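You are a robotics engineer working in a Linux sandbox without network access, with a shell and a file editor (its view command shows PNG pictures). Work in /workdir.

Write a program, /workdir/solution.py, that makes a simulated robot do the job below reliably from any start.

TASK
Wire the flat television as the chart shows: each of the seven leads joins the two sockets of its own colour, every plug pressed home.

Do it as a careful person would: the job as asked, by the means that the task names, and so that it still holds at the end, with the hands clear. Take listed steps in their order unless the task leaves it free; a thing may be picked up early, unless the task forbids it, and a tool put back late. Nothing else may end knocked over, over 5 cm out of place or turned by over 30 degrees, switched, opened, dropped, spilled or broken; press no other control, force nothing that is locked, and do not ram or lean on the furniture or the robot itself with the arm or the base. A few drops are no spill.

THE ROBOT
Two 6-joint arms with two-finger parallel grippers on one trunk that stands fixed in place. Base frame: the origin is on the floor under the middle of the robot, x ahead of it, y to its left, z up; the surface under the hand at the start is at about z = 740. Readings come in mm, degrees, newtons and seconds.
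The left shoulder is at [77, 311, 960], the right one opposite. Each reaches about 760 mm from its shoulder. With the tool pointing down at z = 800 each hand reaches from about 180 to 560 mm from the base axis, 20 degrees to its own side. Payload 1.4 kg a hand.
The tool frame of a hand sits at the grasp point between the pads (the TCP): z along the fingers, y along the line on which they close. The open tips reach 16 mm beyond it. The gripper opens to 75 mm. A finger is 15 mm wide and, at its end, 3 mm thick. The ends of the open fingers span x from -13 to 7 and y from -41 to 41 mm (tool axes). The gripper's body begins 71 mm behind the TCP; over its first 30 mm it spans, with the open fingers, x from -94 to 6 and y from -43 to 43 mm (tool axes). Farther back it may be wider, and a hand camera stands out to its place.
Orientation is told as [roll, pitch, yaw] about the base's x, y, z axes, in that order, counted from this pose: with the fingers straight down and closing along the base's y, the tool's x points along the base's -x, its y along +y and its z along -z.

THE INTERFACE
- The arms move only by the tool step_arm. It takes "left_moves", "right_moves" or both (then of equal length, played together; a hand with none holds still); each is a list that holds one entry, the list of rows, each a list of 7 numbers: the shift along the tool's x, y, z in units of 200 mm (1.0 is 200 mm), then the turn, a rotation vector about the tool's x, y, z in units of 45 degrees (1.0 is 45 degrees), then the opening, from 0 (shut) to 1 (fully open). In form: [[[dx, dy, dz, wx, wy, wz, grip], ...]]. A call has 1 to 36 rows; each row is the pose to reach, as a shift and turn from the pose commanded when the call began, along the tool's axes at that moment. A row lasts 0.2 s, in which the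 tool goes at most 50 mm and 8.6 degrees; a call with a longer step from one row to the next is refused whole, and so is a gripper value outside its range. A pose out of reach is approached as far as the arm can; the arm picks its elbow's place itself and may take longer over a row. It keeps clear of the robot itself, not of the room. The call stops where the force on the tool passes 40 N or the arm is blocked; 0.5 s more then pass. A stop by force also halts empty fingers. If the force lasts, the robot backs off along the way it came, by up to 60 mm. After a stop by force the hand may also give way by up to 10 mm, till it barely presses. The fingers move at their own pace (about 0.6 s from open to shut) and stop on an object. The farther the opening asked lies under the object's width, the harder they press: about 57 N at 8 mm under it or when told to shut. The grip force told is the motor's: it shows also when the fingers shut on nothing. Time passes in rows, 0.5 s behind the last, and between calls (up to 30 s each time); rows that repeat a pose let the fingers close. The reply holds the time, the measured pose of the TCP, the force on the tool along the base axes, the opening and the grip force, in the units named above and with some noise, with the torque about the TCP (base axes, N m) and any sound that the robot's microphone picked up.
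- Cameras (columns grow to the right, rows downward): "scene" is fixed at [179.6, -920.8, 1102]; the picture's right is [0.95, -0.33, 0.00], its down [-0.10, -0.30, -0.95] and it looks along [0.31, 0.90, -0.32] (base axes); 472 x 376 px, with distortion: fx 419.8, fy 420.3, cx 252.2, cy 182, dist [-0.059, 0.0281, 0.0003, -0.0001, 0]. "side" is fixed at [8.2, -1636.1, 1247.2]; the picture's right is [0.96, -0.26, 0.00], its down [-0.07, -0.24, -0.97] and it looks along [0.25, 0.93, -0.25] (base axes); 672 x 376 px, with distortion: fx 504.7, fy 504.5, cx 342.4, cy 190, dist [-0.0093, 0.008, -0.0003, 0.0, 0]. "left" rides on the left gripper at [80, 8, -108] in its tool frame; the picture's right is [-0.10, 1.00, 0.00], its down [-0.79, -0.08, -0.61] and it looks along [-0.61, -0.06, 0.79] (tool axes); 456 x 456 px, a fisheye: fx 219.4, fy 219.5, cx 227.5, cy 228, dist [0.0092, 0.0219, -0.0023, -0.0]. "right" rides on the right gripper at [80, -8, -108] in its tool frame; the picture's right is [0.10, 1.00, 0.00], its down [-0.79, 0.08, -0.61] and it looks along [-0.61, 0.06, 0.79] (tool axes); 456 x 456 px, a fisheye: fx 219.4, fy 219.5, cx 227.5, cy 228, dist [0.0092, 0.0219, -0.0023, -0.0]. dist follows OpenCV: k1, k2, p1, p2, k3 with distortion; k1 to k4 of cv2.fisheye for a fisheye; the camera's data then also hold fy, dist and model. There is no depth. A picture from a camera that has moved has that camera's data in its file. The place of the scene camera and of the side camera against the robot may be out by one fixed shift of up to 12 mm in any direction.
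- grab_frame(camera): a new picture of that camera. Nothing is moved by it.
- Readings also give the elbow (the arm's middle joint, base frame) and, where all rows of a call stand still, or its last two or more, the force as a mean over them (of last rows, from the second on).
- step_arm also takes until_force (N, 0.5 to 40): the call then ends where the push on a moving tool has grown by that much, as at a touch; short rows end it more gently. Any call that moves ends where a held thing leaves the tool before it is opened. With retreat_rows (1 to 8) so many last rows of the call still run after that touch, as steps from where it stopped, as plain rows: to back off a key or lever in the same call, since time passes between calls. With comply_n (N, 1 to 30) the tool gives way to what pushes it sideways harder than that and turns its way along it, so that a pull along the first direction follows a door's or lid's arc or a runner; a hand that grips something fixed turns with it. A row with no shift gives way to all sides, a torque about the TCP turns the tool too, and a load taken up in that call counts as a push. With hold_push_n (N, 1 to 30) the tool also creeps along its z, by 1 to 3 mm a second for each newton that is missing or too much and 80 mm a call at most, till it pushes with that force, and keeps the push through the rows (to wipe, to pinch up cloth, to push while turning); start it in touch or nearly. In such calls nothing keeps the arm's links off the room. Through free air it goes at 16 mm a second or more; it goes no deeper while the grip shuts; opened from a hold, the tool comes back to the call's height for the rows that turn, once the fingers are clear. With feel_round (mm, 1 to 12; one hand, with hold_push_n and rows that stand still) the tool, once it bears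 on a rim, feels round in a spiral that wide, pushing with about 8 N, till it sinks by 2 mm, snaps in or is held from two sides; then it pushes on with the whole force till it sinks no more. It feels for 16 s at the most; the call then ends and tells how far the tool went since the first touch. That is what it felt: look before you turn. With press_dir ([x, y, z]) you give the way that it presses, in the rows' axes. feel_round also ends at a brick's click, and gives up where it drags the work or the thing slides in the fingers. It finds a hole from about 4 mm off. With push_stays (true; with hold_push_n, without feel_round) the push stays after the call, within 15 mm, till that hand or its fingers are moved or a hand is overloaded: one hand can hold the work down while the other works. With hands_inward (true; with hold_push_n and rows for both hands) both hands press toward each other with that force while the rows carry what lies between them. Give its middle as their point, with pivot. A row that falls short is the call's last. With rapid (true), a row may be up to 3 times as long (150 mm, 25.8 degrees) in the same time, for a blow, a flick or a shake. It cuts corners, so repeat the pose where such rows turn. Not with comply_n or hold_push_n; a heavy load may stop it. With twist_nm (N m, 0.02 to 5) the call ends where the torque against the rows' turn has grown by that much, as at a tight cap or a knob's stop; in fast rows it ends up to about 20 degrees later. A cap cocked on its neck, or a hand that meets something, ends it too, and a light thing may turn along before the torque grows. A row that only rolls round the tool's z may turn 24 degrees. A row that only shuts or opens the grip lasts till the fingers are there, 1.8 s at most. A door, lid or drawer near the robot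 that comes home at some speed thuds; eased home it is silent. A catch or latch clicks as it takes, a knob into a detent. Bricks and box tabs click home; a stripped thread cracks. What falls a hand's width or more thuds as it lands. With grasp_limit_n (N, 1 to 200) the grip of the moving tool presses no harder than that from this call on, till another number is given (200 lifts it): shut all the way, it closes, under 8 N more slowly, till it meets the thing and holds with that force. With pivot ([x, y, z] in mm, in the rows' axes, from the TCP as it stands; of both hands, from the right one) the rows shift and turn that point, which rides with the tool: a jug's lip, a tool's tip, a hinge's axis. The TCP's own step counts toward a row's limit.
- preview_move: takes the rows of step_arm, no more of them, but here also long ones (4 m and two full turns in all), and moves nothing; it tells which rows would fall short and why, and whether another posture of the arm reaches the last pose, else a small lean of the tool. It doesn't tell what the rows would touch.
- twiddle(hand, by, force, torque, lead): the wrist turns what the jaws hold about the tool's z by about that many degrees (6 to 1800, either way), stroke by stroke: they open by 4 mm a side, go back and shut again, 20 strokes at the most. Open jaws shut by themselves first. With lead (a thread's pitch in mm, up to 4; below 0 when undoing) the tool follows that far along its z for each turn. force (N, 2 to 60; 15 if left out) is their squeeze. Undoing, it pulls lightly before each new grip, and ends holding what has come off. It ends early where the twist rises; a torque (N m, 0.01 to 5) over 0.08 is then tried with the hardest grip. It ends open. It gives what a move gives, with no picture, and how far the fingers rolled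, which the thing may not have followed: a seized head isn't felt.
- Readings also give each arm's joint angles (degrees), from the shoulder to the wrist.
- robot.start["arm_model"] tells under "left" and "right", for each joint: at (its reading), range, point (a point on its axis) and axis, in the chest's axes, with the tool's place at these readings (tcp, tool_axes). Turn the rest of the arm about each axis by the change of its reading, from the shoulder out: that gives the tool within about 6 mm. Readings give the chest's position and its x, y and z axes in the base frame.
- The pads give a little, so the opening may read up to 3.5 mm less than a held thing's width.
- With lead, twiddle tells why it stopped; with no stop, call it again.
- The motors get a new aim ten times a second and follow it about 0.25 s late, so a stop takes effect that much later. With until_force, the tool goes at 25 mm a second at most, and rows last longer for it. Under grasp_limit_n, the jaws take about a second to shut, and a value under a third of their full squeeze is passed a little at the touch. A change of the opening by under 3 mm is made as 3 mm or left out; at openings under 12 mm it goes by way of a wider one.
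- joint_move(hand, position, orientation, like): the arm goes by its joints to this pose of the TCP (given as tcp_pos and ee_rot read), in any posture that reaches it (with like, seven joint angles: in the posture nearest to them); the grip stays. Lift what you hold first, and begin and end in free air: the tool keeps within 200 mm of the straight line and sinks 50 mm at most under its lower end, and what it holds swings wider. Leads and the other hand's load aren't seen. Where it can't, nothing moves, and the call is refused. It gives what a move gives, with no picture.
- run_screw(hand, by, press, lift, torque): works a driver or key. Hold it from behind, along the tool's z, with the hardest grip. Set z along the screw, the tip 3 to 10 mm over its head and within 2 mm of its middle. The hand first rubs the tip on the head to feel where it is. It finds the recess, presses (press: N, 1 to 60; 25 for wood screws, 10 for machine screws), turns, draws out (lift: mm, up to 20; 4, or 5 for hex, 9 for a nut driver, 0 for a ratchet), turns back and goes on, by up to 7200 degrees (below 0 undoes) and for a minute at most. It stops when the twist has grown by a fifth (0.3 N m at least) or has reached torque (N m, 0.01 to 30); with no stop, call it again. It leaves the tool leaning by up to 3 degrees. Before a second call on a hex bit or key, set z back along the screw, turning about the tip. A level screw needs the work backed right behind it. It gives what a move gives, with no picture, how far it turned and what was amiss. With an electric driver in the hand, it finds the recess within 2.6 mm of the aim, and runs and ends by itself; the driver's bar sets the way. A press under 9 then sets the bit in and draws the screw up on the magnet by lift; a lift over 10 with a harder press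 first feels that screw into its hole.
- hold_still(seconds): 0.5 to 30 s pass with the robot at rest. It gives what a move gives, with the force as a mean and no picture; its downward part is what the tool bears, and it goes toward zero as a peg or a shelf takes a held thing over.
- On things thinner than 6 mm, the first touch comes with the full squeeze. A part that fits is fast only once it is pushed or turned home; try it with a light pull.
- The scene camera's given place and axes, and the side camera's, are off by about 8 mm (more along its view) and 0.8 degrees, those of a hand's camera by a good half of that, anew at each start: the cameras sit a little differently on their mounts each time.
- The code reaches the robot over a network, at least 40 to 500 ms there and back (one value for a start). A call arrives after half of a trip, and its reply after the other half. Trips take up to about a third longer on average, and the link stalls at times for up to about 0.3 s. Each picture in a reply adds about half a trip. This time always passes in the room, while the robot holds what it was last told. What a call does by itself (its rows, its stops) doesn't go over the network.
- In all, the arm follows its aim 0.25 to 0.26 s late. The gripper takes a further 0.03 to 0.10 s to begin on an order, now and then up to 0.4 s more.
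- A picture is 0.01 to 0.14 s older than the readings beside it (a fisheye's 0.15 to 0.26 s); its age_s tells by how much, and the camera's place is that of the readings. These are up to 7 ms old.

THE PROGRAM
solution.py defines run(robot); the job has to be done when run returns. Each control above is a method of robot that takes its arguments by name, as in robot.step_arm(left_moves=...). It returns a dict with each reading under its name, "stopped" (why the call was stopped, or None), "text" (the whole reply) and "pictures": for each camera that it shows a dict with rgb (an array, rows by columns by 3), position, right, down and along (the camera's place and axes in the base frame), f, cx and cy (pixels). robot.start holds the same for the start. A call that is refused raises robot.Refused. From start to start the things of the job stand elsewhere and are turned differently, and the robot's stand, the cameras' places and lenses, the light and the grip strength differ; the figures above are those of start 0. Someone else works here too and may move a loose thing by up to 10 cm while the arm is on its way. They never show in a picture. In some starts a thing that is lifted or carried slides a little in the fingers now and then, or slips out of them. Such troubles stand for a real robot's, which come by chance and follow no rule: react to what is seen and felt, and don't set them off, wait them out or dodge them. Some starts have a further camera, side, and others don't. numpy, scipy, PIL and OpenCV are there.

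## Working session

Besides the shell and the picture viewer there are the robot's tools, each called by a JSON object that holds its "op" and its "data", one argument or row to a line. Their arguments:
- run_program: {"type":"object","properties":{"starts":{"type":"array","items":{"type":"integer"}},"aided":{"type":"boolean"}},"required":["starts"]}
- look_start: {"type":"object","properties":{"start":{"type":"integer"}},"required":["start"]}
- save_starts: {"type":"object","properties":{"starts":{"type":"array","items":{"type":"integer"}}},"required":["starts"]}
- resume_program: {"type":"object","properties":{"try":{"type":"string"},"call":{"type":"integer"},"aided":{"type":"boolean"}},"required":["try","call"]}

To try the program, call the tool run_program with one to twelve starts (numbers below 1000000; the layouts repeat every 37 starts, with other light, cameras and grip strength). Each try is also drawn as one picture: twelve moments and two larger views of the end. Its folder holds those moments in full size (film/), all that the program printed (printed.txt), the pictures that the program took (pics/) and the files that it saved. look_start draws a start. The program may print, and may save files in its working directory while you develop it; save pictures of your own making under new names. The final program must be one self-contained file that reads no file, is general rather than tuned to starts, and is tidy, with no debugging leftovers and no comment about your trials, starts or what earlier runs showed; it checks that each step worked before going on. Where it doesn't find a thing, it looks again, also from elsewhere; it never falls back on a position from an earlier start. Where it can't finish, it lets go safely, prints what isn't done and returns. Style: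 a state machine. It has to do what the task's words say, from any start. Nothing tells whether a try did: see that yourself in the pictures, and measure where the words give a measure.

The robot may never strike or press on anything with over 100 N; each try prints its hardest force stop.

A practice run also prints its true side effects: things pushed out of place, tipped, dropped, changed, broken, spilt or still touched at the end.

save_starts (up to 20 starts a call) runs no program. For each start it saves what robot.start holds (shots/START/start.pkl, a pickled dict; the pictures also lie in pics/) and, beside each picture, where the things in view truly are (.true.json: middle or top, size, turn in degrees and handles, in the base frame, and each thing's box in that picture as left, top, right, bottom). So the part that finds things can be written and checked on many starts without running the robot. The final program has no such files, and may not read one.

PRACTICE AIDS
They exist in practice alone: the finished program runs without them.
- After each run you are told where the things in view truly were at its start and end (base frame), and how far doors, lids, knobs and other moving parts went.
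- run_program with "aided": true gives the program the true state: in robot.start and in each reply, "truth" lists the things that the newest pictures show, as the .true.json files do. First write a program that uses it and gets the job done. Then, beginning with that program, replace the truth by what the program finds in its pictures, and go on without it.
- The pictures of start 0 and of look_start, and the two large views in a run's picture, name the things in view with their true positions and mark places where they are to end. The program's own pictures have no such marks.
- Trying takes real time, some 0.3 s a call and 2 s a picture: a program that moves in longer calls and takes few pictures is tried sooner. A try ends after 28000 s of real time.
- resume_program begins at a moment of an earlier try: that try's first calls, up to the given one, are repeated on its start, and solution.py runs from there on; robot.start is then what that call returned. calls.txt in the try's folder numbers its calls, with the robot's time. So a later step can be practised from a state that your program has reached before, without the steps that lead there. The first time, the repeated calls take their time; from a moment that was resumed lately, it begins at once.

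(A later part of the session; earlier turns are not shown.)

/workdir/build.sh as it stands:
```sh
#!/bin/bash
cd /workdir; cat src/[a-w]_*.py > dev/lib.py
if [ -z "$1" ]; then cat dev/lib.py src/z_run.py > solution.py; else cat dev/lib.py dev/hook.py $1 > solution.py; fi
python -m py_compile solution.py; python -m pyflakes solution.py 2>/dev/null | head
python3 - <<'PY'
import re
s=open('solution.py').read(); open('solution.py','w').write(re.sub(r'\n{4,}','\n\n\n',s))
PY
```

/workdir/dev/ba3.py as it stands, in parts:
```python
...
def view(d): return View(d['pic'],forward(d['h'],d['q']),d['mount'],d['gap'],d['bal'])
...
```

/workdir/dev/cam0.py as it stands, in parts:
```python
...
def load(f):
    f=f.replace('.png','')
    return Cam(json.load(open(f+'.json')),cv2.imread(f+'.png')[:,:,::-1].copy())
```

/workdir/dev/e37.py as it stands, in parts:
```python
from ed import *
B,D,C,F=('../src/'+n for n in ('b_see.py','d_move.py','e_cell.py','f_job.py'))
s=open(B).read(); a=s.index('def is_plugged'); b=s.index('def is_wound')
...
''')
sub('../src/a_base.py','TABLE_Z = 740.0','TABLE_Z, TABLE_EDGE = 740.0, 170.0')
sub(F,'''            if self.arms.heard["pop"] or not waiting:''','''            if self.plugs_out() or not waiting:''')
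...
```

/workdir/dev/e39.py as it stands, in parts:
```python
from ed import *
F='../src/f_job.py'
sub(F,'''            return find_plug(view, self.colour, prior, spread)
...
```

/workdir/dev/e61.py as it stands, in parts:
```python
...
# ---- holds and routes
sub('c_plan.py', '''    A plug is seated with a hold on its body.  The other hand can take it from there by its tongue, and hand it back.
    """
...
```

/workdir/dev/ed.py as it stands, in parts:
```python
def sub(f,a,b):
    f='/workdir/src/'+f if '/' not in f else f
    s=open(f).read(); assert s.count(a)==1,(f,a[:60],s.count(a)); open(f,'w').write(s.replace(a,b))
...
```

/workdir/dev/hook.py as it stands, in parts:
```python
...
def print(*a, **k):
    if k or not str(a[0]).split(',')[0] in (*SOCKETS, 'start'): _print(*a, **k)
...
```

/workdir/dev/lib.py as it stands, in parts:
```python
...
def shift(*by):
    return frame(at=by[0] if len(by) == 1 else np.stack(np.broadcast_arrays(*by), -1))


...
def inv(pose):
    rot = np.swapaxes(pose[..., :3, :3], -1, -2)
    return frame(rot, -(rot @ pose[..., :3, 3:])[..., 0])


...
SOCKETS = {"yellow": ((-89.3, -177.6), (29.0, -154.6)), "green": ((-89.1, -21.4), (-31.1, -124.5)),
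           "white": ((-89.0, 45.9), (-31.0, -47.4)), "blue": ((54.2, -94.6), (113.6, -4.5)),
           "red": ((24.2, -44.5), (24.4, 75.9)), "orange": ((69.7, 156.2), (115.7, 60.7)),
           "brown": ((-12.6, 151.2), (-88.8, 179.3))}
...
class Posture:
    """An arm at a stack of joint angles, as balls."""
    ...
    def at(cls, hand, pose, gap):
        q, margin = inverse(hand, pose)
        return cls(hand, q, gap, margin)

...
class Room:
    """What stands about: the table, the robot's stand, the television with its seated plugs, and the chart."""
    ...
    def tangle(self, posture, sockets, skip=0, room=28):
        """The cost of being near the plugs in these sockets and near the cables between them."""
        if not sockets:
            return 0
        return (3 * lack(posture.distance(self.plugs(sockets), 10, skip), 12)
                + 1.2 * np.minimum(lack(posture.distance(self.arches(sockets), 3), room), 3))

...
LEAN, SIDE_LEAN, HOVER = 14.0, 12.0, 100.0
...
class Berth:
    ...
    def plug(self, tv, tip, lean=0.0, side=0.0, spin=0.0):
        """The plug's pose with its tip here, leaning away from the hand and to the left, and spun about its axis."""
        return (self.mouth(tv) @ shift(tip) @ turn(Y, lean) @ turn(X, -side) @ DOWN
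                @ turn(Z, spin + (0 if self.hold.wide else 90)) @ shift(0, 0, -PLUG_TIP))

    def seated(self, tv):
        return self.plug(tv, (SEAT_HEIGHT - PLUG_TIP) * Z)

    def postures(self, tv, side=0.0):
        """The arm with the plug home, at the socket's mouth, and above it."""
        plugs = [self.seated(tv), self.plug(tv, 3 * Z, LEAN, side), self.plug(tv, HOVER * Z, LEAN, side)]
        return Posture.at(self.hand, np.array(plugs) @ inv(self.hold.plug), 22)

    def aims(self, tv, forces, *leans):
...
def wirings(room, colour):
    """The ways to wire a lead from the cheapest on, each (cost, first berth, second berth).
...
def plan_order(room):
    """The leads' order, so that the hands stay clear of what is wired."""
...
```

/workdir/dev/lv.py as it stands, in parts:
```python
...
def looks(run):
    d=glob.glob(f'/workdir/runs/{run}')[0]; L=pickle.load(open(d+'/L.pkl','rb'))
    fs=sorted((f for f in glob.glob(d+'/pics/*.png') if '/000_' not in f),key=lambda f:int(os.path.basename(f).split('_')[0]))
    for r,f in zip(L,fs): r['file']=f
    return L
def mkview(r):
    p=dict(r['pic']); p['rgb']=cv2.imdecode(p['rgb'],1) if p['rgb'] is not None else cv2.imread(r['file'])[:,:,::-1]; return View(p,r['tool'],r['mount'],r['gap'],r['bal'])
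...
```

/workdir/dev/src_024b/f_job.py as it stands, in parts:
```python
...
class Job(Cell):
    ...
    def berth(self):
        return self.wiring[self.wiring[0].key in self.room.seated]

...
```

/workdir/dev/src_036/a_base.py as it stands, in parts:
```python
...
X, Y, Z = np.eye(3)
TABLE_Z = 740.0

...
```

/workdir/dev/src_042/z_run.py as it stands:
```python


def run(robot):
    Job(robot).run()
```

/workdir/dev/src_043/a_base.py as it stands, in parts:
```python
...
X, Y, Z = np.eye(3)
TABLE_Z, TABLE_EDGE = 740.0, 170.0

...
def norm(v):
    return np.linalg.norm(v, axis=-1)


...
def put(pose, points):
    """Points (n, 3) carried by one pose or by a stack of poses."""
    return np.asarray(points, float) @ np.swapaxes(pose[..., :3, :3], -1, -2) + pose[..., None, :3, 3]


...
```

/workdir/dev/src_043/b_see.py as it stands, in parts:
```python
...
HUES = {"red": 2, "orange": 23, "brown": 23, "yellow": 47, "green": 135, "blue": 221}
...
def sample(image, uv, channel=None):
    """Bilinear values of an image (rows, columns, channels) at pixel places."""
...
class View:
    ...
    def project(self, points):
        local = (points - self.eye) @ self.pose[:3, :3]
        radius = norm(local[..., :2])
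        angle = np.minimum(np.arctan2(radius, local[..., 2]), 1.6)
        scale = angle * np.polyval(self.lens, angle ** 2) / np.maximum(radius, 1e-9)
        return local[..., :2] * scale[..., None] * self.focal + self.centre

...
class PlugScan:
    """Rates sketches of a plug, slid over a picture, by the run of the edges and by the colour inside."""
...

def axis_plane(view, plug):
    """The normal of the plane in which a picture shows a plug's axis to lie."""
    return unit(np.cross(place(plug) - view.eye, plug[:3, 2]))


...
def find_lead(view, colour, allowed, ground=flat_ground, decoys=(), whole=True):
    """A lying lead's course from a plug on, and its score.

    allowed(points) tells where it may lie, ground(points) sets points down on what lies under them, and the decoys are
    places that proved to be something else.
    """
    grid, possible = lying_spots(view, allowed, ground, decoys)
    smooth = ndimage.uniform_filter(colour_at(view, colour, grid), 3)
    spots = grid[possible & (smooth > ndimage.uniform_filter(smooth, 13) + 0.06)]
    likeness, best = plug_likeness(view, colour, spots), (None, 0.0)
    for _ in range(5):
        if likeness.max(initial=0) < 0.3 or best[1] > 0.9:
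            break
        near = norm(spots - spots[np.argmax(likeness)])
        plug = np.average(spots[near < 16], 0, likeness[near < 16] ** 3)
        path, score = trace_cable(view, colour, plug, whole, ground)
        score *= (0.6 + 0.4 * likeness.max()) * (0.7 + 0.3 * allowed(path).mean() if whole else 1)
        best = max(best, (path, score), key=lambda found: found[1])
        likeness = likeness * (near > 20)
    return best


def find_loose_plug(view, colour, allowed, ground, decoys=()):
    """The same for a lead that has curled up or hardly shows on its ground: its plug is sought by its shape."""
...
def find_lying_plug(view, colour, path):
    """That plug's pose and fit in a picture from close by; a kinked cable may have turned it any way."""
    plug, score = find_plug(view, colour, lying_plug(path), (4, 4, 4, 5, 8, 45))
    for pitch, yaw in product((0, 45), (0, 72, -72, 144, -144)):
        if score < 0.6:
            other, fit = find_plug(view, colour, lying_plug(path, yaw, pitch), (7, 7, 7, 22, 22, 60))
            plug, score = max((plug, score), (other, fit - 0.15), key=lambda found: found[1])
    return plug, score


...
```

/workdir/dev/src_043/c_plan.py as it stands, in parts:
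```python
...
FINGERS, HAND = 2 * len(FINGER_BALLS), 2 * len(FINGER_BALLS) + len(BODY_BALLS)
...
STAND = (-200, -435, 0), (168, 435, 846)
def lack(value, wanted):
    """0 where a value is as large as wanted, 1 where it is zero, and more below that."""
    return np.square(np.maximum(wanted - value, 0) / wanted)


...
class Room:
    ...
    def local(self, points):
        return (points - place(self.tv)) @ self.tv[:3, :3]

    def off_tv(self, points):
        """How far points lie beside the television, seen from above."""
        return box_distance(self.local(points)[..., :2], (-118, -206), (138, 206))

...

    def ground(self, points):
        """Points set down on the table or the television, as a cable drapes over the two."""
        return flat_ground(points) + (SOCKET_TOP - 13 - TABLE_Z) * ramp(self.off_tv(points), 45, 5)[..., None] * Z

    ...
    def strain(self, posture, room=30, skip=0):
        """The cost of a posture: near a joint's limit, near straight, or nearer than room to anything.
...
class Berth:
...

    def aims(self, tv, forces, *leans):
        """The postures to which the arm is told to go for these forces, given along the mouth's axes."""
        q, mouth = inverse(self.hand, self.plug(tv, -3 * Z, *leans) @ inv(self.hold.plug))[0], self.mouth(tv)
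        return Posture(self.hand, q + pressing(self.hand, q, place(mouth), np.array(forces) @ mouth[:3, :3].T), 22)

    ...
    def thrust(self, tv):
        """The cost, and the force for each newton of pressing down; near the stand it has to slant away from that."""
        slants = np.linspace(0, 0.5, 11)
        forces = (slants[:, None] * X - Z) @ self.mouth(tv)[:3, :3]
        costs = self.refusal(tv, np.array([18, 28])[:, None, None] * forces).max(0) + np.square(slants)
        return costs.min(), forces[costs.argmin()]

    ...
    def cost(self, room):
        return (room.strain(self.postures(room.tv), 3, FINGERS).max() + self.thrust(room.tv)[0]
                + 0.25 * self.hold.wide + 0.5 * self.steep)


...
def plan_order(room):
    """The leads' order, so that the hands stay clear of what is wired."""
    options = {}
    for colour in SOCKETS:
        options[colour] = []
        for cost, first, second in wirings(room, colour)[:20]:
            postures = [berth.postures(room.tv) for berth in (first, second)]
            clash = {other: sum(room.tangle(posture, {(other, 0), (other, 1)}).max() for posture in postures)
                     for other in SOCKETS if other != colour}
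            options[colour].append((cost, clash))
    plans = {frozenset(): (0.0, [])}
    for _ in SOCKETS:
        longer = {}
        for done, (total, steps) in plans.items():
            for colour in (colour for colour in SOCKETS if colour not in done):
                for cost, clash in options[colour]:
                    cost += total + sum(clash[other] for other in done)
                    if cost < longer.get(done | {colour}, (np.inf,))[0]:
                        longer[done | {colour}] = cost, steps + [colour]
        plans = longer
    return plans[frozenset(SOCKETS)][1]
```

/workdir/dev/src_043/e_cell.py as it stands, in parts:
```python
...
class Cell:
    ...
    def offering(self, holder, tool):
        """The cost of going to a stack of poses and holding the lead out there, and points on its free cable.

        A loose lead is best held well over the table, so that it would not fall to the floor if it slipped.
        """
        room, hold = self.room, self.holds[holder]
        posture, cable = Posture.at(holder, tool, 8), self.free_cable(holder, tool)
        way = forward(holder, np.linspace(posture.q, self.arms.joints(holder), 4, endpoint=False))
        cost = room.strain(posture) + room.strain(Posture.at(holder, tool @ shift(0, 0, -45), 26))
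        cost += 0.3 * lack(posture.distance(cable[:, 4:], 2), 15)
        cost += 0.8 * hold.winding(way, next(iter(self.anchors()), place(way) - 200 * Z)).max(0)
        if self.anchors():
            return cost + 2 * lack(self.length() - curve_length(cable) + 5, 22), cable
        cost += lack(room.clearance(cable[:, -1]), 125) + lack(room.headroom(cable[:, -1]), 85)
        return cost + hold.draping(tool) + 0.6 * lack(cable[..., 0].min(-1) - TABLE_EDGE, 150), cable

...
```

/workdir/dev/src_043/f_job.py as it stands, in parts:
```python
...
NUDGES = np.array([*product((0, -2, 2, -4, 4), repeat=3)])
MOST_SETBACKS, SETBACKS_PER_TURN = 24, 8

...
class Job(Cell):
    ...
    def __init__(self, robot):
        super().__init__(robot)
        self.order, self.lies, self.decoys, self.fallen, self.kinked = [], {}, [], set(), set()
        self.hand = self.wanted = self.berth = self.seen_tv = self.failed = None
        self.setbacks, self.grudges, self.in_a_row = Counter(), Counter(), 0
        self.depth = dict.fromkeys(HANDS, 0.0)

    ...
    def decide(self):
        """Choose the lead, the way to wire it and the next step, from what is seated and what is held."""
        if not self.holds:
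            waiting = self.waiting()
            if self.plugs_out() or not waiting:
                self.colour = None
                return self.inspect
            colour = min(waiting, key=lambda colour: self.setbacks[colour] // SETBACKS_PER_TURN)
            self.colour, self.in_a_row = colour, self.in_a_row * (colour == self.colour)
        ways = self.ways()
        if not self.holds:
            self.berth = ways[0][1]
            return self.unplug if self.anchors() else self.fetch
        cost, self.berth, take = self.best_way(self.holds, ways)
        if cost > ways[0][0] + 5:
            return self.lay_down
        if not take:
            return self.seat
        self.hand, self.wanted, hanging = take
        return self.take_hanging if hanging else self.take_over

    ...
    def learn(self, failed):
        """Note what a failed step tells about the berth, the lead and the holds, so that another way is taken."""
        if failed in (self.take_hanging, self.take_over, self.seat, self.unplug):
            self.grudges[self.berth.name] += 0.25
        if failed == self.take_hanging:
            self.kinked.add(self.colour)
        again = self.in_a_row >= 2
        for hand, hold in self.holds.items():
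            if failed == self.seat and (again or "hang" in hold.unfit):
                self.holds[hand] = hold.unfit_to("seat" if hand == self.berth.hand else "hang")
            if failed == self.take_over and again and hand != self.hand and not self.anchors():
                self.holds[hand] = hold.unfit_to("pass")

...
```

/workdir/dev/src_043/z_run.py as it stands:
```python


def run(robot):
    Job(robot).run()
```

View /workdir/v/a.png

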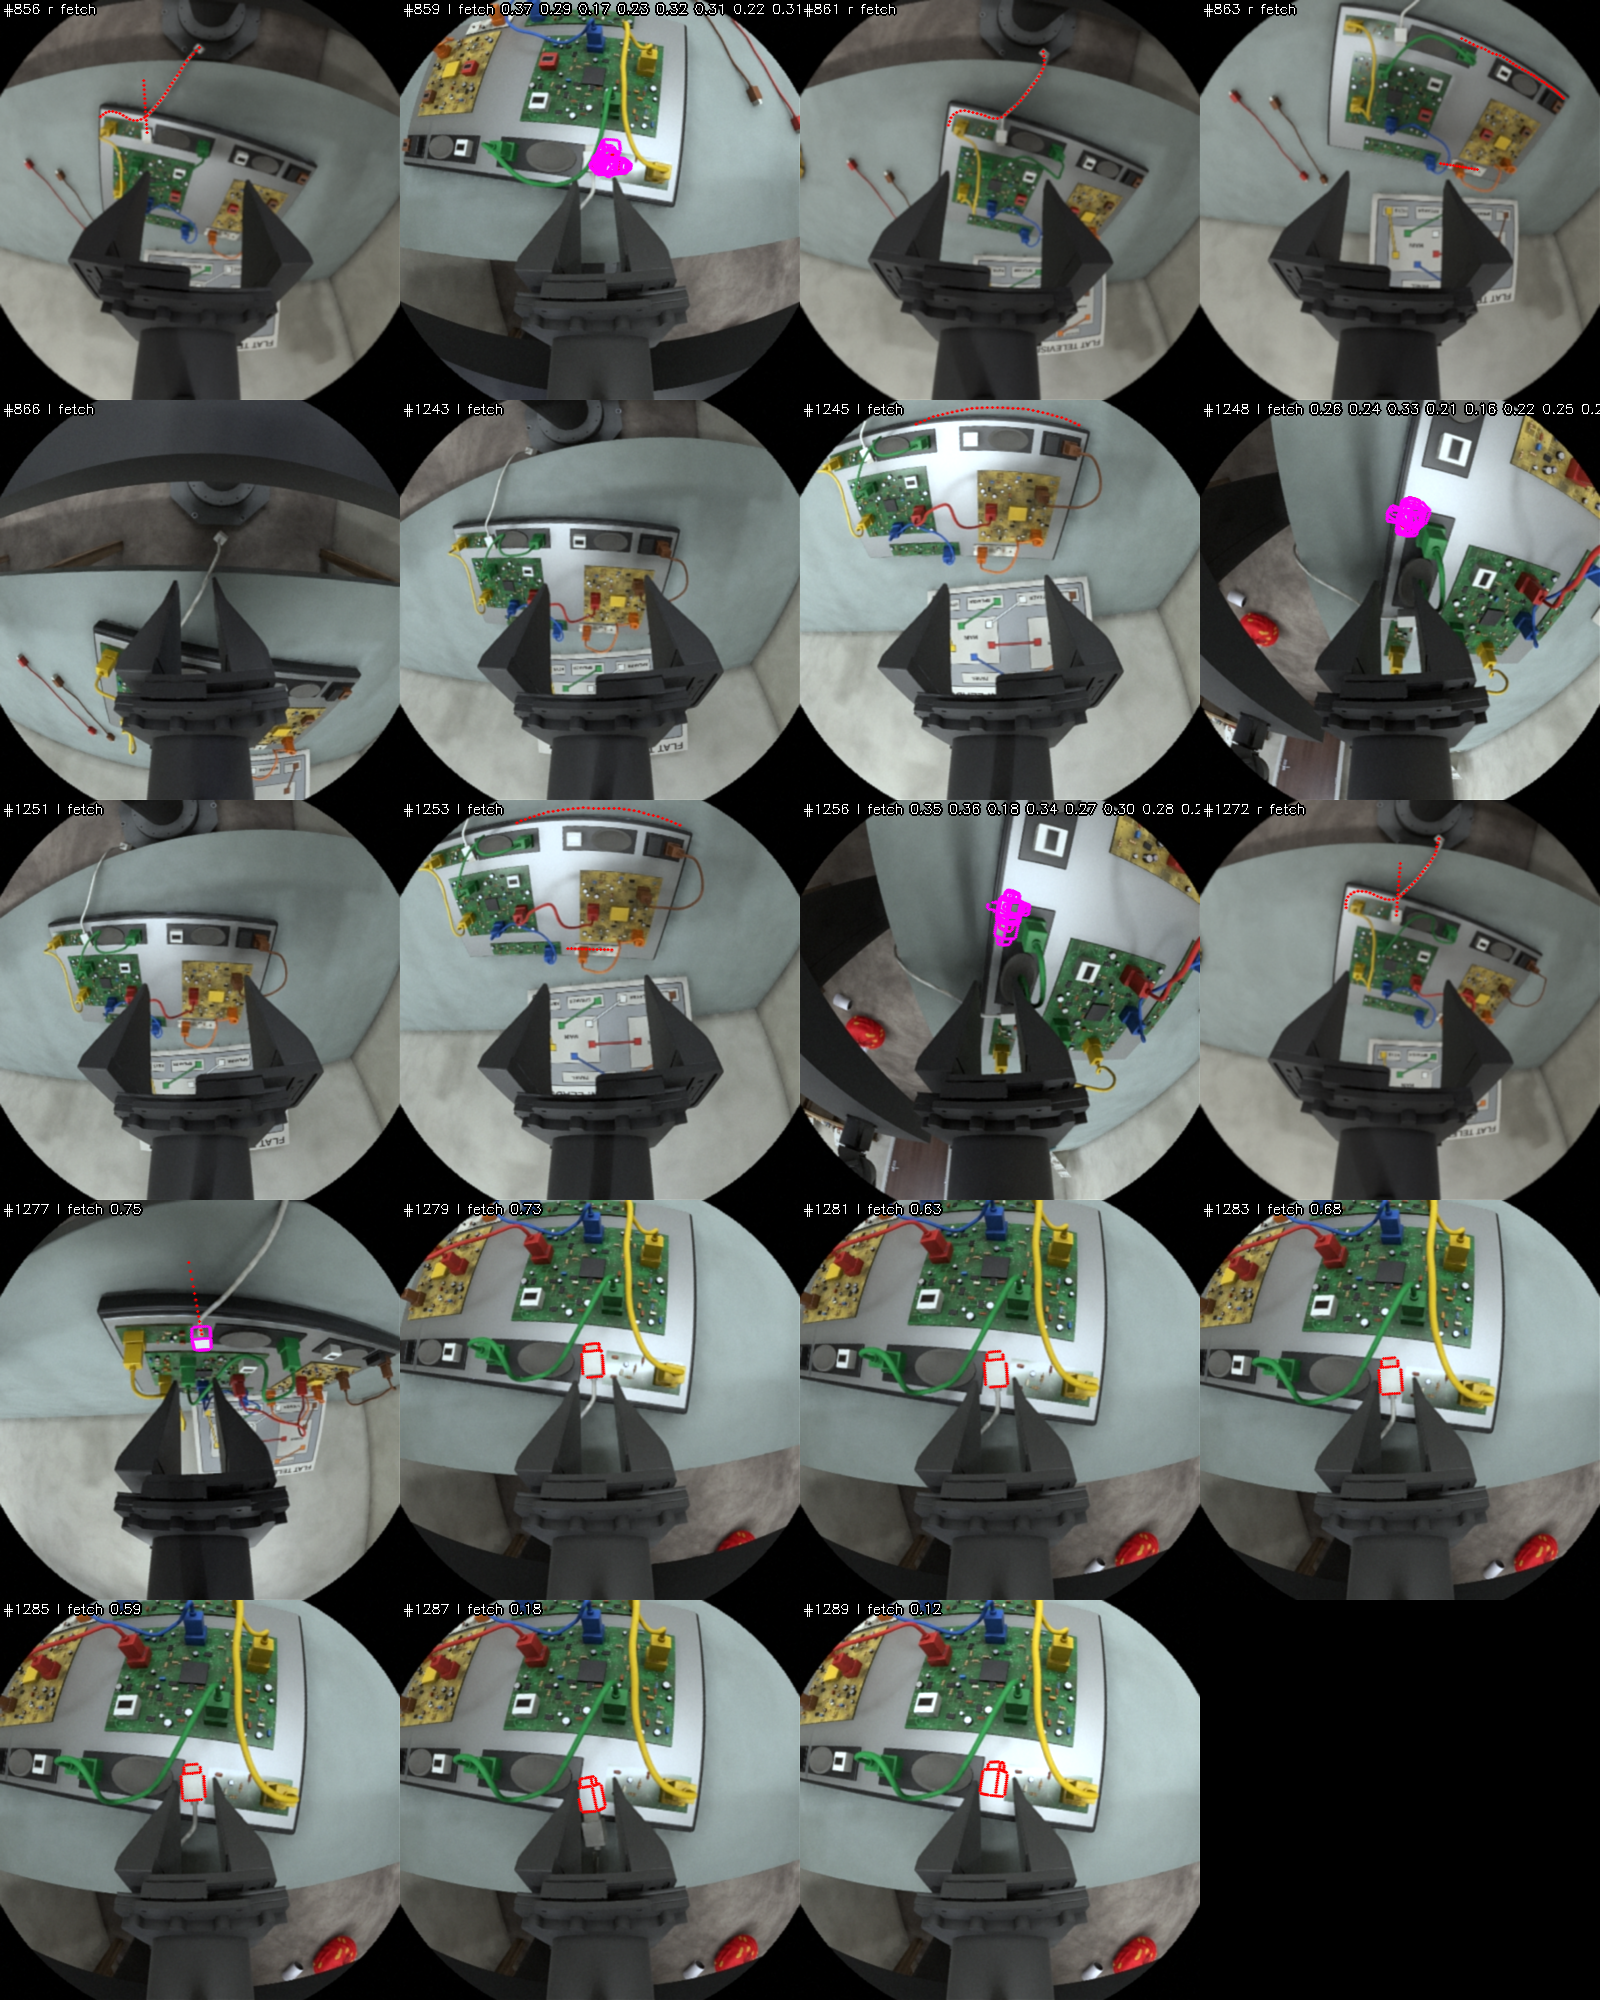

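```bash
cd /workdir && python - <<'E'
import sys; sys.path.insert(0,'dev')
from ed import sub
sub('c_plan.py','''        """The arm with the plug home, at the socket's mouth, and above it."""
        plugs = [self.seated(tv), self.plug(tv, 3 * Z, LEAN, side), self.plug(tv, HOVER * Z, LEAN, side)]
        return Posture.at(self.hand, np.array(plugs) @ inv(self.hold.plug), 22)
''','''        """The arm with the plug home, at the socket's mouth, and above it; and drawn back from the seated plug."""
        plugs = [self.seated(tv), self.plug(tv, 3 * Z, LEAN, side), self.plug(tv, HOVER * Z, LEAN, side)]
        tools = np.array(plugs) @ inv(self.hold.plug)
        return Posture.at(self.hand, np.array([*tools, tools[0] @ shift(0, 0, -45)]), 22)
''')
E
./build.sh dev/x5.py; cat dev/src_043/[a-w]_*.py > dev/lib_old.py; cd dev; cat > t_ord.py <<'E'
from lv import *
import lib, lib_old, multiprocessing as mp
TV={}
for d in sorted(glob.glob('/workdir/runs/03[4-6]_*')+glob.glob('/workdir/runs/04[023]_*')):
    s=int(d.split('start')[1])%37
    if s in TV: continue
    L=[r for r in pickle.load(open(d+'/L.pkl','rb')) if r['state']!='survey']
    if L: TV[s]=L[0]['tv']
def plan(M,tv):
    room=M.Room(); room.tv=tv; out={}; order=M.plan_order(room); tang=0
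    for c in order:
        cost,a,b=M.wirings(room,c)[0]; out[c]=(cost,sorted(f"{x.hand[0]}{x.index}:{x.yaw}{'s'*x.steep}" for x in (a,b)))
        for x in (a,b):
            W=M.Posture.at(x.hand,(x.seated(tv)@inv(x.hold.plug)@shift(0,0,-45))[None],26); tang=max(tang,float(np.max(room.tangle(W,room.seated))))
        room.seated|={(c,0),(c,1)}
    return order,out,tang
def work(s):
    (o0,p0,t0),(o1,p1,t1)=plan(lib_old,TV[s]),plan(lib,TV[s])
    return f"{s:2d} {' '.join(c[:2] for c in o0)} | {' '.join(c[:2] for c in o1)} | {sum(v[0] for v in p0.values()):.1f} {sum(v[0] for v in p1.values()):.1f} tang {t0:.1f} {t1:.1f} "+'; '.join(f"{c} {' '.join(p0[c][1])} {p0[c][0]:.1f} -> {' '.join(p1[c][1])} {p1[c][0]:.1f}" for c in p0 if p0[c][1]!=p1[c][1])
if __name__=='__main__':
    print('\n'.join(mp.Pool(2).map(work,sorted(TV))))
E
time python t_ord.py
```

```text
 0 gr or wh re bl ye br | or br wh re gr bl ye | 2.0 2.2 tang 0.0 0.0 green l0:-90 r1:90 0.0 -> r0:90 r1:90 1.0; white l0:-90 l1:-90 0.9 -> r0:90 r1:90 0.1; brown l0:-90 l1:-90 0.1 -> r0:90 r1:90 0.2
 1 re br wh gr bl ye or | br wh re gr bl ye or | 2.3 2.4 tang 0.0 0.0 red l1:-90 r0:90 0.0 -> r0:90 r1:90 0.1; brown l0:-90 r1:90 0.4 -> r0:90 r1:90 0.3
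 2 gr wh re bl ye or br | gr wh re bl ye or br | 1.5 1.5 tang 0.0 0.0 
 3 gr wh re bl ye or br | gr wh re bl ye or br | 3.2 7.9 tang 0.0 0.0 orange l0:-90 l1:-90 0.2 -> l0:0 l1:-90 0.5; brown l0:-90 l1:-90s 1.9 -> l0:-90s l1:-90s 6.2
 4 gr or wh re bl ye br | or br wh re gr bl ye | 2.0 2.2 tang 0.0 0.0 green l0:-90 r1:90 0.0 -> r0:90 r1:90 1.0; white l0:-90 l1:-90 0.9 -> r0:90 r1:90 0.1; brown l0:-90 l1:-90 0.1 -> r0:90 r1:90 0.2
 5 gr wh re bl ye or br | gr wh re bl or br ye | 2.1 6.6 tang 0.0 0.0 orange l0:-90 l1:-90 0.1 -> l0:0 l1:-90 0.6; brown l0:-90 l1:-90s 0.8 -> l0:-90s l1:-90s 4.8
 6 wh re gr bl ye or br | wh re gr bl ye or br | 1.7 1.7 tang 0.0 0.0 
 7 gr wh re bl ye or br | gr wh re bl ye or br | 2.0 2.2 tang 0.0 0.0 
 8 bl gr ye or wh br re | bl gr ye or wh re br | 3.1 3.6 tang 0.2 0.2 brown l0:-90 l1:-90 0.2 -> l0:-90 l1:-90s 0.7
 9 bl gr or wh ye br re | bl gr or wh ye re br | 2.9 3.3 tang 0.2 0.2 brown l0:-90 l1:-90 0.3 -> l0:-90 l1:-90s 0.7
10 bl gr ye or wh re br | bl gr ye or wh re br | 2.7 3.3 tang 0.2 0.2 brown l0:-90 l1:-90 0.1 -> l0:-90 l1:-90s 0.7
11 bl gr ye or wh re br | bl or re wh gr ye br | 2.8 3.4 tang 0.2 0.0 green l0:-90 r1:90 0.0 -> r0:90 r1:90 1.0; white l0:-90 l1:-90 0.9 -> l0:-90 r1:90 0.0; brown l0:-90 l1:-90 0.1 -> l0:-90 l1:-90s 0.7
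12 gr wh re bl ye or br | gr wh re bl ye or br | 1.7 1.7 tang 0.0 0.0 
13 gr wh ye bl re or br | gr wh ye bl re or br | 2.2 3.6 tang 0.0 0.0 orange l0:-90 l1:-90 0.2 -> l0:0 l1:-90 0.5; brown l0:-90 l1:-90s 0.7 -> l0:0 l1:-90s 1.8
14 re br wh gr bl ye or | re br wh gr bl ye or | 1.9 1.9 tang 0.0 0.0 
15 bl gr or ye wh re br | bl gr or ye wh re br | 2.9 2.9 tang 0.2 0.2 
16 gr wh re bl ye or br | gr wh re bl ye or br | 2.0 4.2 tang 0.0 0.0 brown l0:-90 l1:-90s 0.7 -> l0:-90s l1:-90s 2.6
17 bl gr ye or wh re br | bl gr ye or wh re br | 2.3 2.4 tang 0.2 0.2 
18 gr wh re bl ye or br | gr wh re bl or ye br | 4.2 10.6 tang 0.0 0.0 orange l0:-90 l1:-90 0.2 -> l0:-90s l1:-90 0.7; brown l0:-90 l1:-90s 2.8 -> l0:-90s l1:-90s 8.7
19 gr wh re bl ye or br | re br wh gr bl ye or | 1.5 1.7 tang 0.0 0.0 green l0:-90 r1:90 0.0 -> r0:90 r1:90 1.0; white l0:-90 l1:-90 0.9 -> r0:90 r1:90 0.1; brown l0:-90 l1:-90 0.1 -> l0:-90 r1:90 0.2
23 bl or br re wh gr ye | bl or re wh gr ye br | 3.3 3.5 tang 0.2 0.0 brown l0:90 l1:90 0.5 -> l0:0 l1:0 0.9; white r0:90 r1:90 0.1 -> l0:-90 r1:90 0.0
25 bl gr wh ye re or br | bl gr wh re or ye br | 2.1 2.2 tang 0.0 0.0 
real	0m29.413s
user	0m52.822s
sys	0m0.119s
```

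```bash
cd /workdir && cp dev/src_043/c_plan.py src/c_plan.py && python - <<'E'
import sys; sys.path.insert(0,'dev')
from ed import sub
sub('c_plan.py','''    def aims(self, tv, forces, *leans):
''','''    def leaving(self, tv):
        """The arm once it has let go of the seated plug and drawn back."""
        return Posture.at(self.hand, self.seated(tv) @ inv(self.hold.plug) @ shift(0, 0, -45), 26)

    def aims(self, tv, forces, *leans):
''')
sub('c_plan.py','''        return (room.strain(self.postures(room.tv), 3, FINGERS).max() + self.thrust(room.tv)[0]
                + 0.25 * self.hold.wide + 0.5 * self.steep)
''','''        return (room.strain(self.postures(room.tv), 3, FINGERS).max() + self.thrust(room.tv)[0]
                + 0.5 * room.tangle(self.leaving(room.tv), room.seated) + 0.25 * self.hold.wide + 0.5 * self.steep)
''')
sub('c_plan.py','''            postures = [berth.postures(room.tv) for berth in (first, second)]
            clash = {other: sum(room.tangle(posture, {(other, 0), (other, 1)}).max() for posture in postures)
                     for other in SOCKETS if other != colour}
''','''            postures = [(share, at(room.tv)) for berth in (first, second)
                        for share, at in ((1, berth.postures), (0.5, berth.leaving))]
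            clash = {other: sum(share * room.tangle(posture, {(other, 0), (other, 1)}).max()
                                for share, posture in postures) for other in SOCKETS if other != colour}
''')
E
./build.sh dev/x5.py; cd dev; python t_ord.py; grep -a -h "RELEASE brown.*0), 90" ../runs/040_*/log.txt ../runs/036_*/log.txt | wc -l;  python ../sm.py 040 | grep -o "^[0-9]*:\|\[brown\][^[]*" | paste - - | cut -c1-150
```

```text
 0 gr or wh re bl ye br | gr or wh re bl ye br | 2.0 2.0 tang 0.0 0.0 
 1 re br wh gr bl ye or | re br wh gr bl ye or | 2.3 2.3 tang 0.0 0.0 
 2 gr wh re bl ye or br | gr wh re bl ye or br | 1.5 1.5 tang 0.0 0.0 
 3 gr wh re bl ye or br | gr wh re bl ye or br | 3.2 3.2 tang 0.0 0.0 
 4 gr or wh re bl ye br | gr or wh re bl ye br | 2.0 2.0 tang 0.0 0.0 
 5 gr wh re bl ye or br | gr wh re bl ye or br | 2.1 2.1 tang 0.0 0.0 
 6 wh re gr bl ye or br | wh re gr bl ye or br | 1.7 1.7 tang 0.0 0.0 
 7 gr wh re bl ye or br | gr wh re bl ye or br | 2.0 2.0 tang 0.0 0.0 
 8 bl gr ye or wh br re | bl or re wh br gr ye | 3.1 3.2 tang 0.2 0.0 green l0:-90 r1:90 0.0 -> r0:90 r1:90 1.0; white l0:-90 l1:-90 0.9 -> l0:-90 r1:90 0.0
 9 bl gr or wh ye br re | bl or re wh gr ye br | 2.9 3.0 tang 0.2 0.0 green l0:-90 r1:90 0.0 -> r0:90 r1:90 1.0; white l0:-90 l1:-90 0.9 -> l0:-90 r1:90 0.0
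10 bl gr ye or wh re br | bl or re wh gr ye br | 2.7 2.8 tang 0.2 0.0 green l0:-90 r1:90 0.0 -> r0:90 r1:90 1.0; white l0:-90 l1:-90 0.9 -> l0:-90 r1:90 0.0
11 bl gr ye or wh re br | bl or re wh gr ye br | 2.8 2.9 tang 0.2 0.0 green l0:-90 r1:90 0.0 -> r0:90 r1:90 1.0; white l0:-90 l1:-90 0.9 -> l0:-90 r1:90 0.0
12 gr wh re bl ye or br | gr wh re bl ye or br | 1.7 1.7 tang 0.0 0.0 
13 gr wh ye bl re or br | gr wh ye bl re or br | 2.2 2.2 tang 0.0 0.0 
14 re br wh gr bl ye or | re br wh gr bl ye or | 1.9 1.9 tang 0.0 0.0 
15 bl gr or ye wh re br | bl or re wh gr ye br | 2.9 2.9 tang 0.2 0.0 green l0:-90 r1:90 0.0 -> r0:90 r1:90 1.0; white l0:-90 l1:-90 0.9 -> l0:-90 r1:90 0.0
16 gr wh re bl ye or br | gr wh re bl ye or br | 2.0 2.0 tang 0.0 0.0 
17 bl gr ye or wh re br | bl or re wh gr ye br | 2.3 2.4 tang 0.2 0.0 green l0:-90 r1:90 0.0 -> r0:90 r1:90 1.0; white l0:-90 l1:-90 0.9 -> l0:-90 r1:90 0.0
18 gr wh re bl ye or br | gr wh re bl ye or br | 4.2 4.2 tang 0.0 0.0 
19 gr wh re bl ye or br | gr wh re bl ye or br | 1.5 1.5 tang 0.0 0.0 
23 bl or br re wh gr ye | bl or br re wh gr ye | 3.3 3.3 tang 0.2 0.0 red l0:-90 l1:0 0.6 -> l1:0 r0:0 0.6
25 bl gr wh ye re or br | bl gr wh ye re or br | 2.1 2.1 tang 0.0 0.0 
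4
```

```bash
cd /workdir && python - <<'E'
import sys; sys.path.insert(0,'dev')
from ed import sub
sub('c_plan.py','''            postures = [(share, at(room.tv)) for berth in (first, second)
                        for share, at in ((1, berth.postures), (0.5, berth.leaving))]
            clash = {other: sum(share * room.tangle(posture, {(other, 0), (other, 1)}).max()
                                for share, posture in postures) for other in SOCKETS if other != colour}
''','''            postures = [berth.postures(room.tv) for berth in (first, second)]
            clash = {other: sum(room.tangle(posture, {(other, 0), (other, 1)}).max() for posture in postures)
                     for other in SOCKETS if other != colour}
''')
# table's edge
sub('a_base.py','TABLE_Z, TABLE_EDGE = 740.0, 170.0','TABLE_Z = 740.0')
sub('c_plan.py','''    def ground(self, points):
''','''    def from_edge(self, points):
        """How far points lie from the table's near edge, which runs a hand's width in front of the television."""
        return np.minimum(points[..., 0] - STAND[1][0], self.local(points)[..., 0] + 220)

    def ground(self, points):
''')
sub('e_cell.py','0.6 * lack(cable[..., 0].min(-1) - TABLE_EDGE, 150), cable','0.6 * lack(room.from_edge(cable).min(-1), 150), cable')
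# colour
sub('b_see.py','''def axis_plane(view, plug):
''','''def has_colour(view, colour, plug):
    """Whether a plug at this pose may be of this colour, by its hue and by how strong that is."""
    rgb = np.median(sample(view.rgb, view.project(put(plug, PlugScan.INSIDE))), 0)
    hue, saturation, value = cv2.cvtColor(np.float32([[rgb]]), cv2.COLOR_RGB2HSV)[0, 0]
    nearest = min(HUES.values(), key=lambda centre: abs((hue - centre + 180) % 360 - 180))
    low, high = {"white": (0, 0.2), "brown": (0.16, 0.6), "orange": (0.48, 1)}.get(colour, (0.16, 1))
    return HUES.get(colour, nearest) == nearest and low <= saturation * value / (value + 0.08) <= high


def axis_plane(view, plug):
''')
sub('b_see.py','''        best = max(best, (path, score), key=lambda found: found[1])
    return best


def lying_plug''','''        if score > best[1] and has_colour(view, colour, plug):
            best = path, score
    return best


def lying_plug''')
sub('b_see.py','''            plug, score = max((plug, score), (other, fit - 0.15), key=lambda found: found[1])
    return plug, score
''','''            plug, score = max((plug, score), (other, fit - 0.15), key=lambda found: found[1])
    return plug, score * has_colour(view, colour, plug)
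''')
# turns
sub('f_job.py','MOST_SETBACKS, SETBACKS_PER_TURN = 24, 8','MOST_SETBACKS, MISSES_PER_TURN = 24, 6')
sub('f_job.py','self.setbacks, self.grudges, self.in_a_row = Counter(), Counter(), 0','self.setbacks, self.misses, self.grudges, self.in_a_row = Counter(), Counter(), Counter(), 0')
sub('f_job.py','self.setbacks[colour] // SETBACKS_PER_TURN','self.misses[colour] // MISSES_PER_TURN')
sub('f_job.py','''        """Note what a failed step tells about the berth, the lead and the holds, so that another way is taken."""
''','''        """Note what a failed step tells about the berth, the lead and the holds, so that another way is taken.

        A lead that is hard to pick off the table may wait for the others; one on the television would be buried.
        """
        if failed == self.fetch and self.room.off_tv(self.lies.get(self.colour, 0 * Z)) > 0:
            self.misses[self.colour] += 1
''')
E
./build.sh dev/x5.py; cd dev; cat > t_lo2.py <<'E'
from lv import *
import multiprocessing as mp
def work(d):
    L=looks(d); S=[r for r in L if r['state']=='survey'][-4:]; room=Room(); room.tv=[r for r in L if r['state']!='survey'][0]['tv']; out=[]
    for r in S[:2]:
        v=mkview(r); T=[(t['name'].split()[0],np.array(t['centre'])) for t in r['truth'] or [] if 'plug' in t['name']]
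        for c in SOCKETS:
            p,sc=find_loose_plug(v,c,room.on_table,flat_ground)
            there=(r['h']=='left')==(c in ('blue','yellow','orange','green'))
            near=min(T,key=lambda t:norm((t[1]-p[0])[:2])) if p is not None and T else None
            what=near[0] if near and norm((near[1]-p[0])[:2])<30 else '?'
            out.append((c,there,round(float(sc),2),what,d))
    return out
if __name__=='__main__':
    R=sum(mp.Pool(2).map(work,[os.path.basename(d) for d in sorted(glob.glob('/workdir/runs/04[03]_*'))]),[])
    for c in SOCKETS:
        for there in (1,0):
            A=sorted((r[2],r[3][:2]) for r in R if r[0]==c and r[1]==there); print(c,'there' if there else 'absent',' '.join(f'{a}{b if b!=c[:2] else ""}' for a,b in A if a or there))
E
time python t_lo2.py
```

```text
yellow there 0.72 0.75 0.83 0.85 0.86 0.97 1.01 1.05 1.08 1.13 1.13 1.27 1.28 1.29 1.32 1.33 1.33 1.37
yellow absent 0.65? 0.75?
green there 0.45? 0.56? 0.71? 0.75? 0.89? 0.9? 0.93? 0.93? 0.95? 0.98? 1.04? 1.04? 1.07? 1.07? 1.1? 1.13? 1.15? 1.19?
green absent 
white there 0.15? 0.2? 0.27? 0.28? 0.33? 0.39? 0.59? 0.67? 0.73? 0.82? 0.9? 0.92? 0.95? 0.98? 1.03? 1.07? 1.12? 1.19?
white absent 0.02? 0.03bl 0.05? 0.08? 0.11or 0.12? 0.15? 0.16? 0.16? 0.19? 0.26? 0.37? 0.37? 0.41? 0.45? 0.48?
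blue there 0.48 0.52 0.84 0.85 0.85 0.87 0.9 0.93 0.95 0.95 0.97 1.0 1.01 1.06 1.09 1.13 1.15 1.24
blue absent 
red there 0.64 0.77 0.81 0.82 0.84 0.88 0.9 0.94 0.95 1.03 1.07 1.11 1.14 1.14 1.18 1.24 1.27 1.28
red absent 
orange there 0.48 0.78 0.89 0.92 0.93 1.0 1.03 1.03 1.07 1.19 1.2 1.23 1.23 1.25 1.28 1.3 1.32 1.38
orange absent 
brown there 0.0? 0.47 0.67 0.71 0.79 0.83 0.91 0.92 0.97 1.04 1.06 1.08 1.09 1.12 1.17 1.24 1.26 1.31
brown absent 0.32or 0.35or 0.36or 0.36or 0.39or 0.39or 0.4or
real	6m13.:00s
user	12m12.866s
sys	0m2.169s
```

```bash
cd /workdir && ls && cat build.sh && wc -l src/*.py && awk 'length > 120 {print FILENAME": "FNR}' src/*.py; python -m pyflakes solution.py | head
```

```text
__pycache__
build.sh
dev
l2.sh
lg.sh
log.txt
pics
runs
shots
sm.py
solution.py
src
start0
up.py
v
#!/bin/bash
cd /workdir; cat src/[a-w]_*.py > dev/lib.py
if [ -z "$1" ]; then cat dev/lib.py src/z_run.py > solution.py; else cat dev/lib.py dev/hook.py $1 > solution.py; fi
python -m py_compile solution.py; python -m pyflakes solution.py 2>/dev/null | head
python3 - <<'PY'
import re
s=open('solution.py').read(); open('solution.py','w').write(re.sub(r'\n{4,}','\n\n\n',s))
PY
   148 src/a_base.py
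   749 src/b_see.py
   392 src/c_plan.py
   156 src/d_move.py
   283 src/e_cell.py
   686 src/f_job.py
     4 src/z_run.py
  2418 total
python3.13: No module named pyflakes
```

```bash
cd /workdir && diff -r dev/src_043 src | head -300
```

```text
diff -r dev/src_043/a_base.py src/a_base.py
27c27
< TABLE_Z, TABLE_EDGE = 740.0, 170.0
---
> TABLE_Z = 740.0
diff -r dev/src_043/b_see.py src/b_see.py
535a536,544
> def has_colour(view, colour, plug):
>     """Whether a plug at this pose may be of this colour, by its hue and by how strong that is."""
>     rgb = np.median(sample(view.rgb, view.project(put(plug, PlugScan.INSIDE))), 0)
>     hue, saturation, value = cv2.cvtColor(np.float32([[rgb]]), cv2.COLOR_RGB2HSV)[0, 0]
>     nearest = min(HUES.values(), key=lambda centre: abs((hue - centre + 180) % 360 - 180))
>     low, high = {"white": (0, 0.2), "brown": (0.16, 0.6), "orange": (0.48, 1)}.get(colour, (0.16, 1))
>     return HUES.get(colour, nearest) == nearest and low <= saturation * value / (value + 0.08) <= high
> 
> 
704c713,714
<         best = max(best, (path, score), key=lambda found: found[1])
---
>         if score > best[1] and has_colour(view, colour, plug):
>             best = path, score
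720c730
<     return plug, score
---
>     return plug, score * has_colour(view, colour, plug)
diff -r dev/src_043/c_plan.py src/c_plan.py
118a119,122
>     def from_edge(self, points):
>         """How far points lie from the table's near edge, which runs a hand's width in front of the television."""
>         return np.minimum(points[..., 0] - STAND[1][0], self.local(points)[..., 0] + 220)
> 
309a314,317
>     def leaving(self, tv):
>         """The arm once it has let go of the seated plug and drawn back."""
>         return Posture.at(self.hand, self.seated(tv) @ inv(self.hold.plug) @ shift(0, 0, -45), 26)
> 
340c348
<                 + 0.25 * self.hold.wide + 0.5 * self.steep)
---
>                 + 0.5 * room.tangle(self.leaving(room.tv), room.seated) + 0.25 * self.hold.wide + 0.5 * self.steep)
diff -r dev/src_043/e_cell.py src/e_cell.py
116c116
<         return cost + hold.draping(tool) + 0.6 * lack(cable[..., 0].min(-1) - TABLE_EDGE, 150), cable
---
>         return cost + hold.draping(tool) + 0.6 * lack(room.from_edge(cable).min(-1), 150), cable
diff -r dev/src_043/f_job.py src/f_job.py
11c11
< MOST_SETBACKS, SETBACKS_PER_TURN = 24, 8
---
> MOST_SETBACKS, MISSES_PER_TURN = 24, 6
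30c30
<         self.setbacks, self.grudges, self.in_a_row = Counter(), Counter(), 0
---
>         self.setbacks, self.misses, self.grudges, self.in_a_row = Counter(), Counter(), Counter(), 0
103c103
<             colour = min(waiting, key=lambda colour: self.setbacks[colour] // SETBACKS_PER_TURN)
---
>             colour = min(waiting, key=lambda colour: self.misses[colour] // MISSES_PER_TURN)
639c639,644
<         """Note what a failed step tells about the berth, the lead and the holds, so that another way is taken."""
---
>         """Note what a failed step tells about the berth, the lead and the holds, so that another way is taken.
> 
>         A lead that is hard to pick off the table may wait for the others; one on the television would be buried.
>         """
>         if failed == self.fetch and self.room.off_tv(self.lies.get(self.colour, 0 * Z)) > 0:
>             self.misses[self.colour] += 1
```

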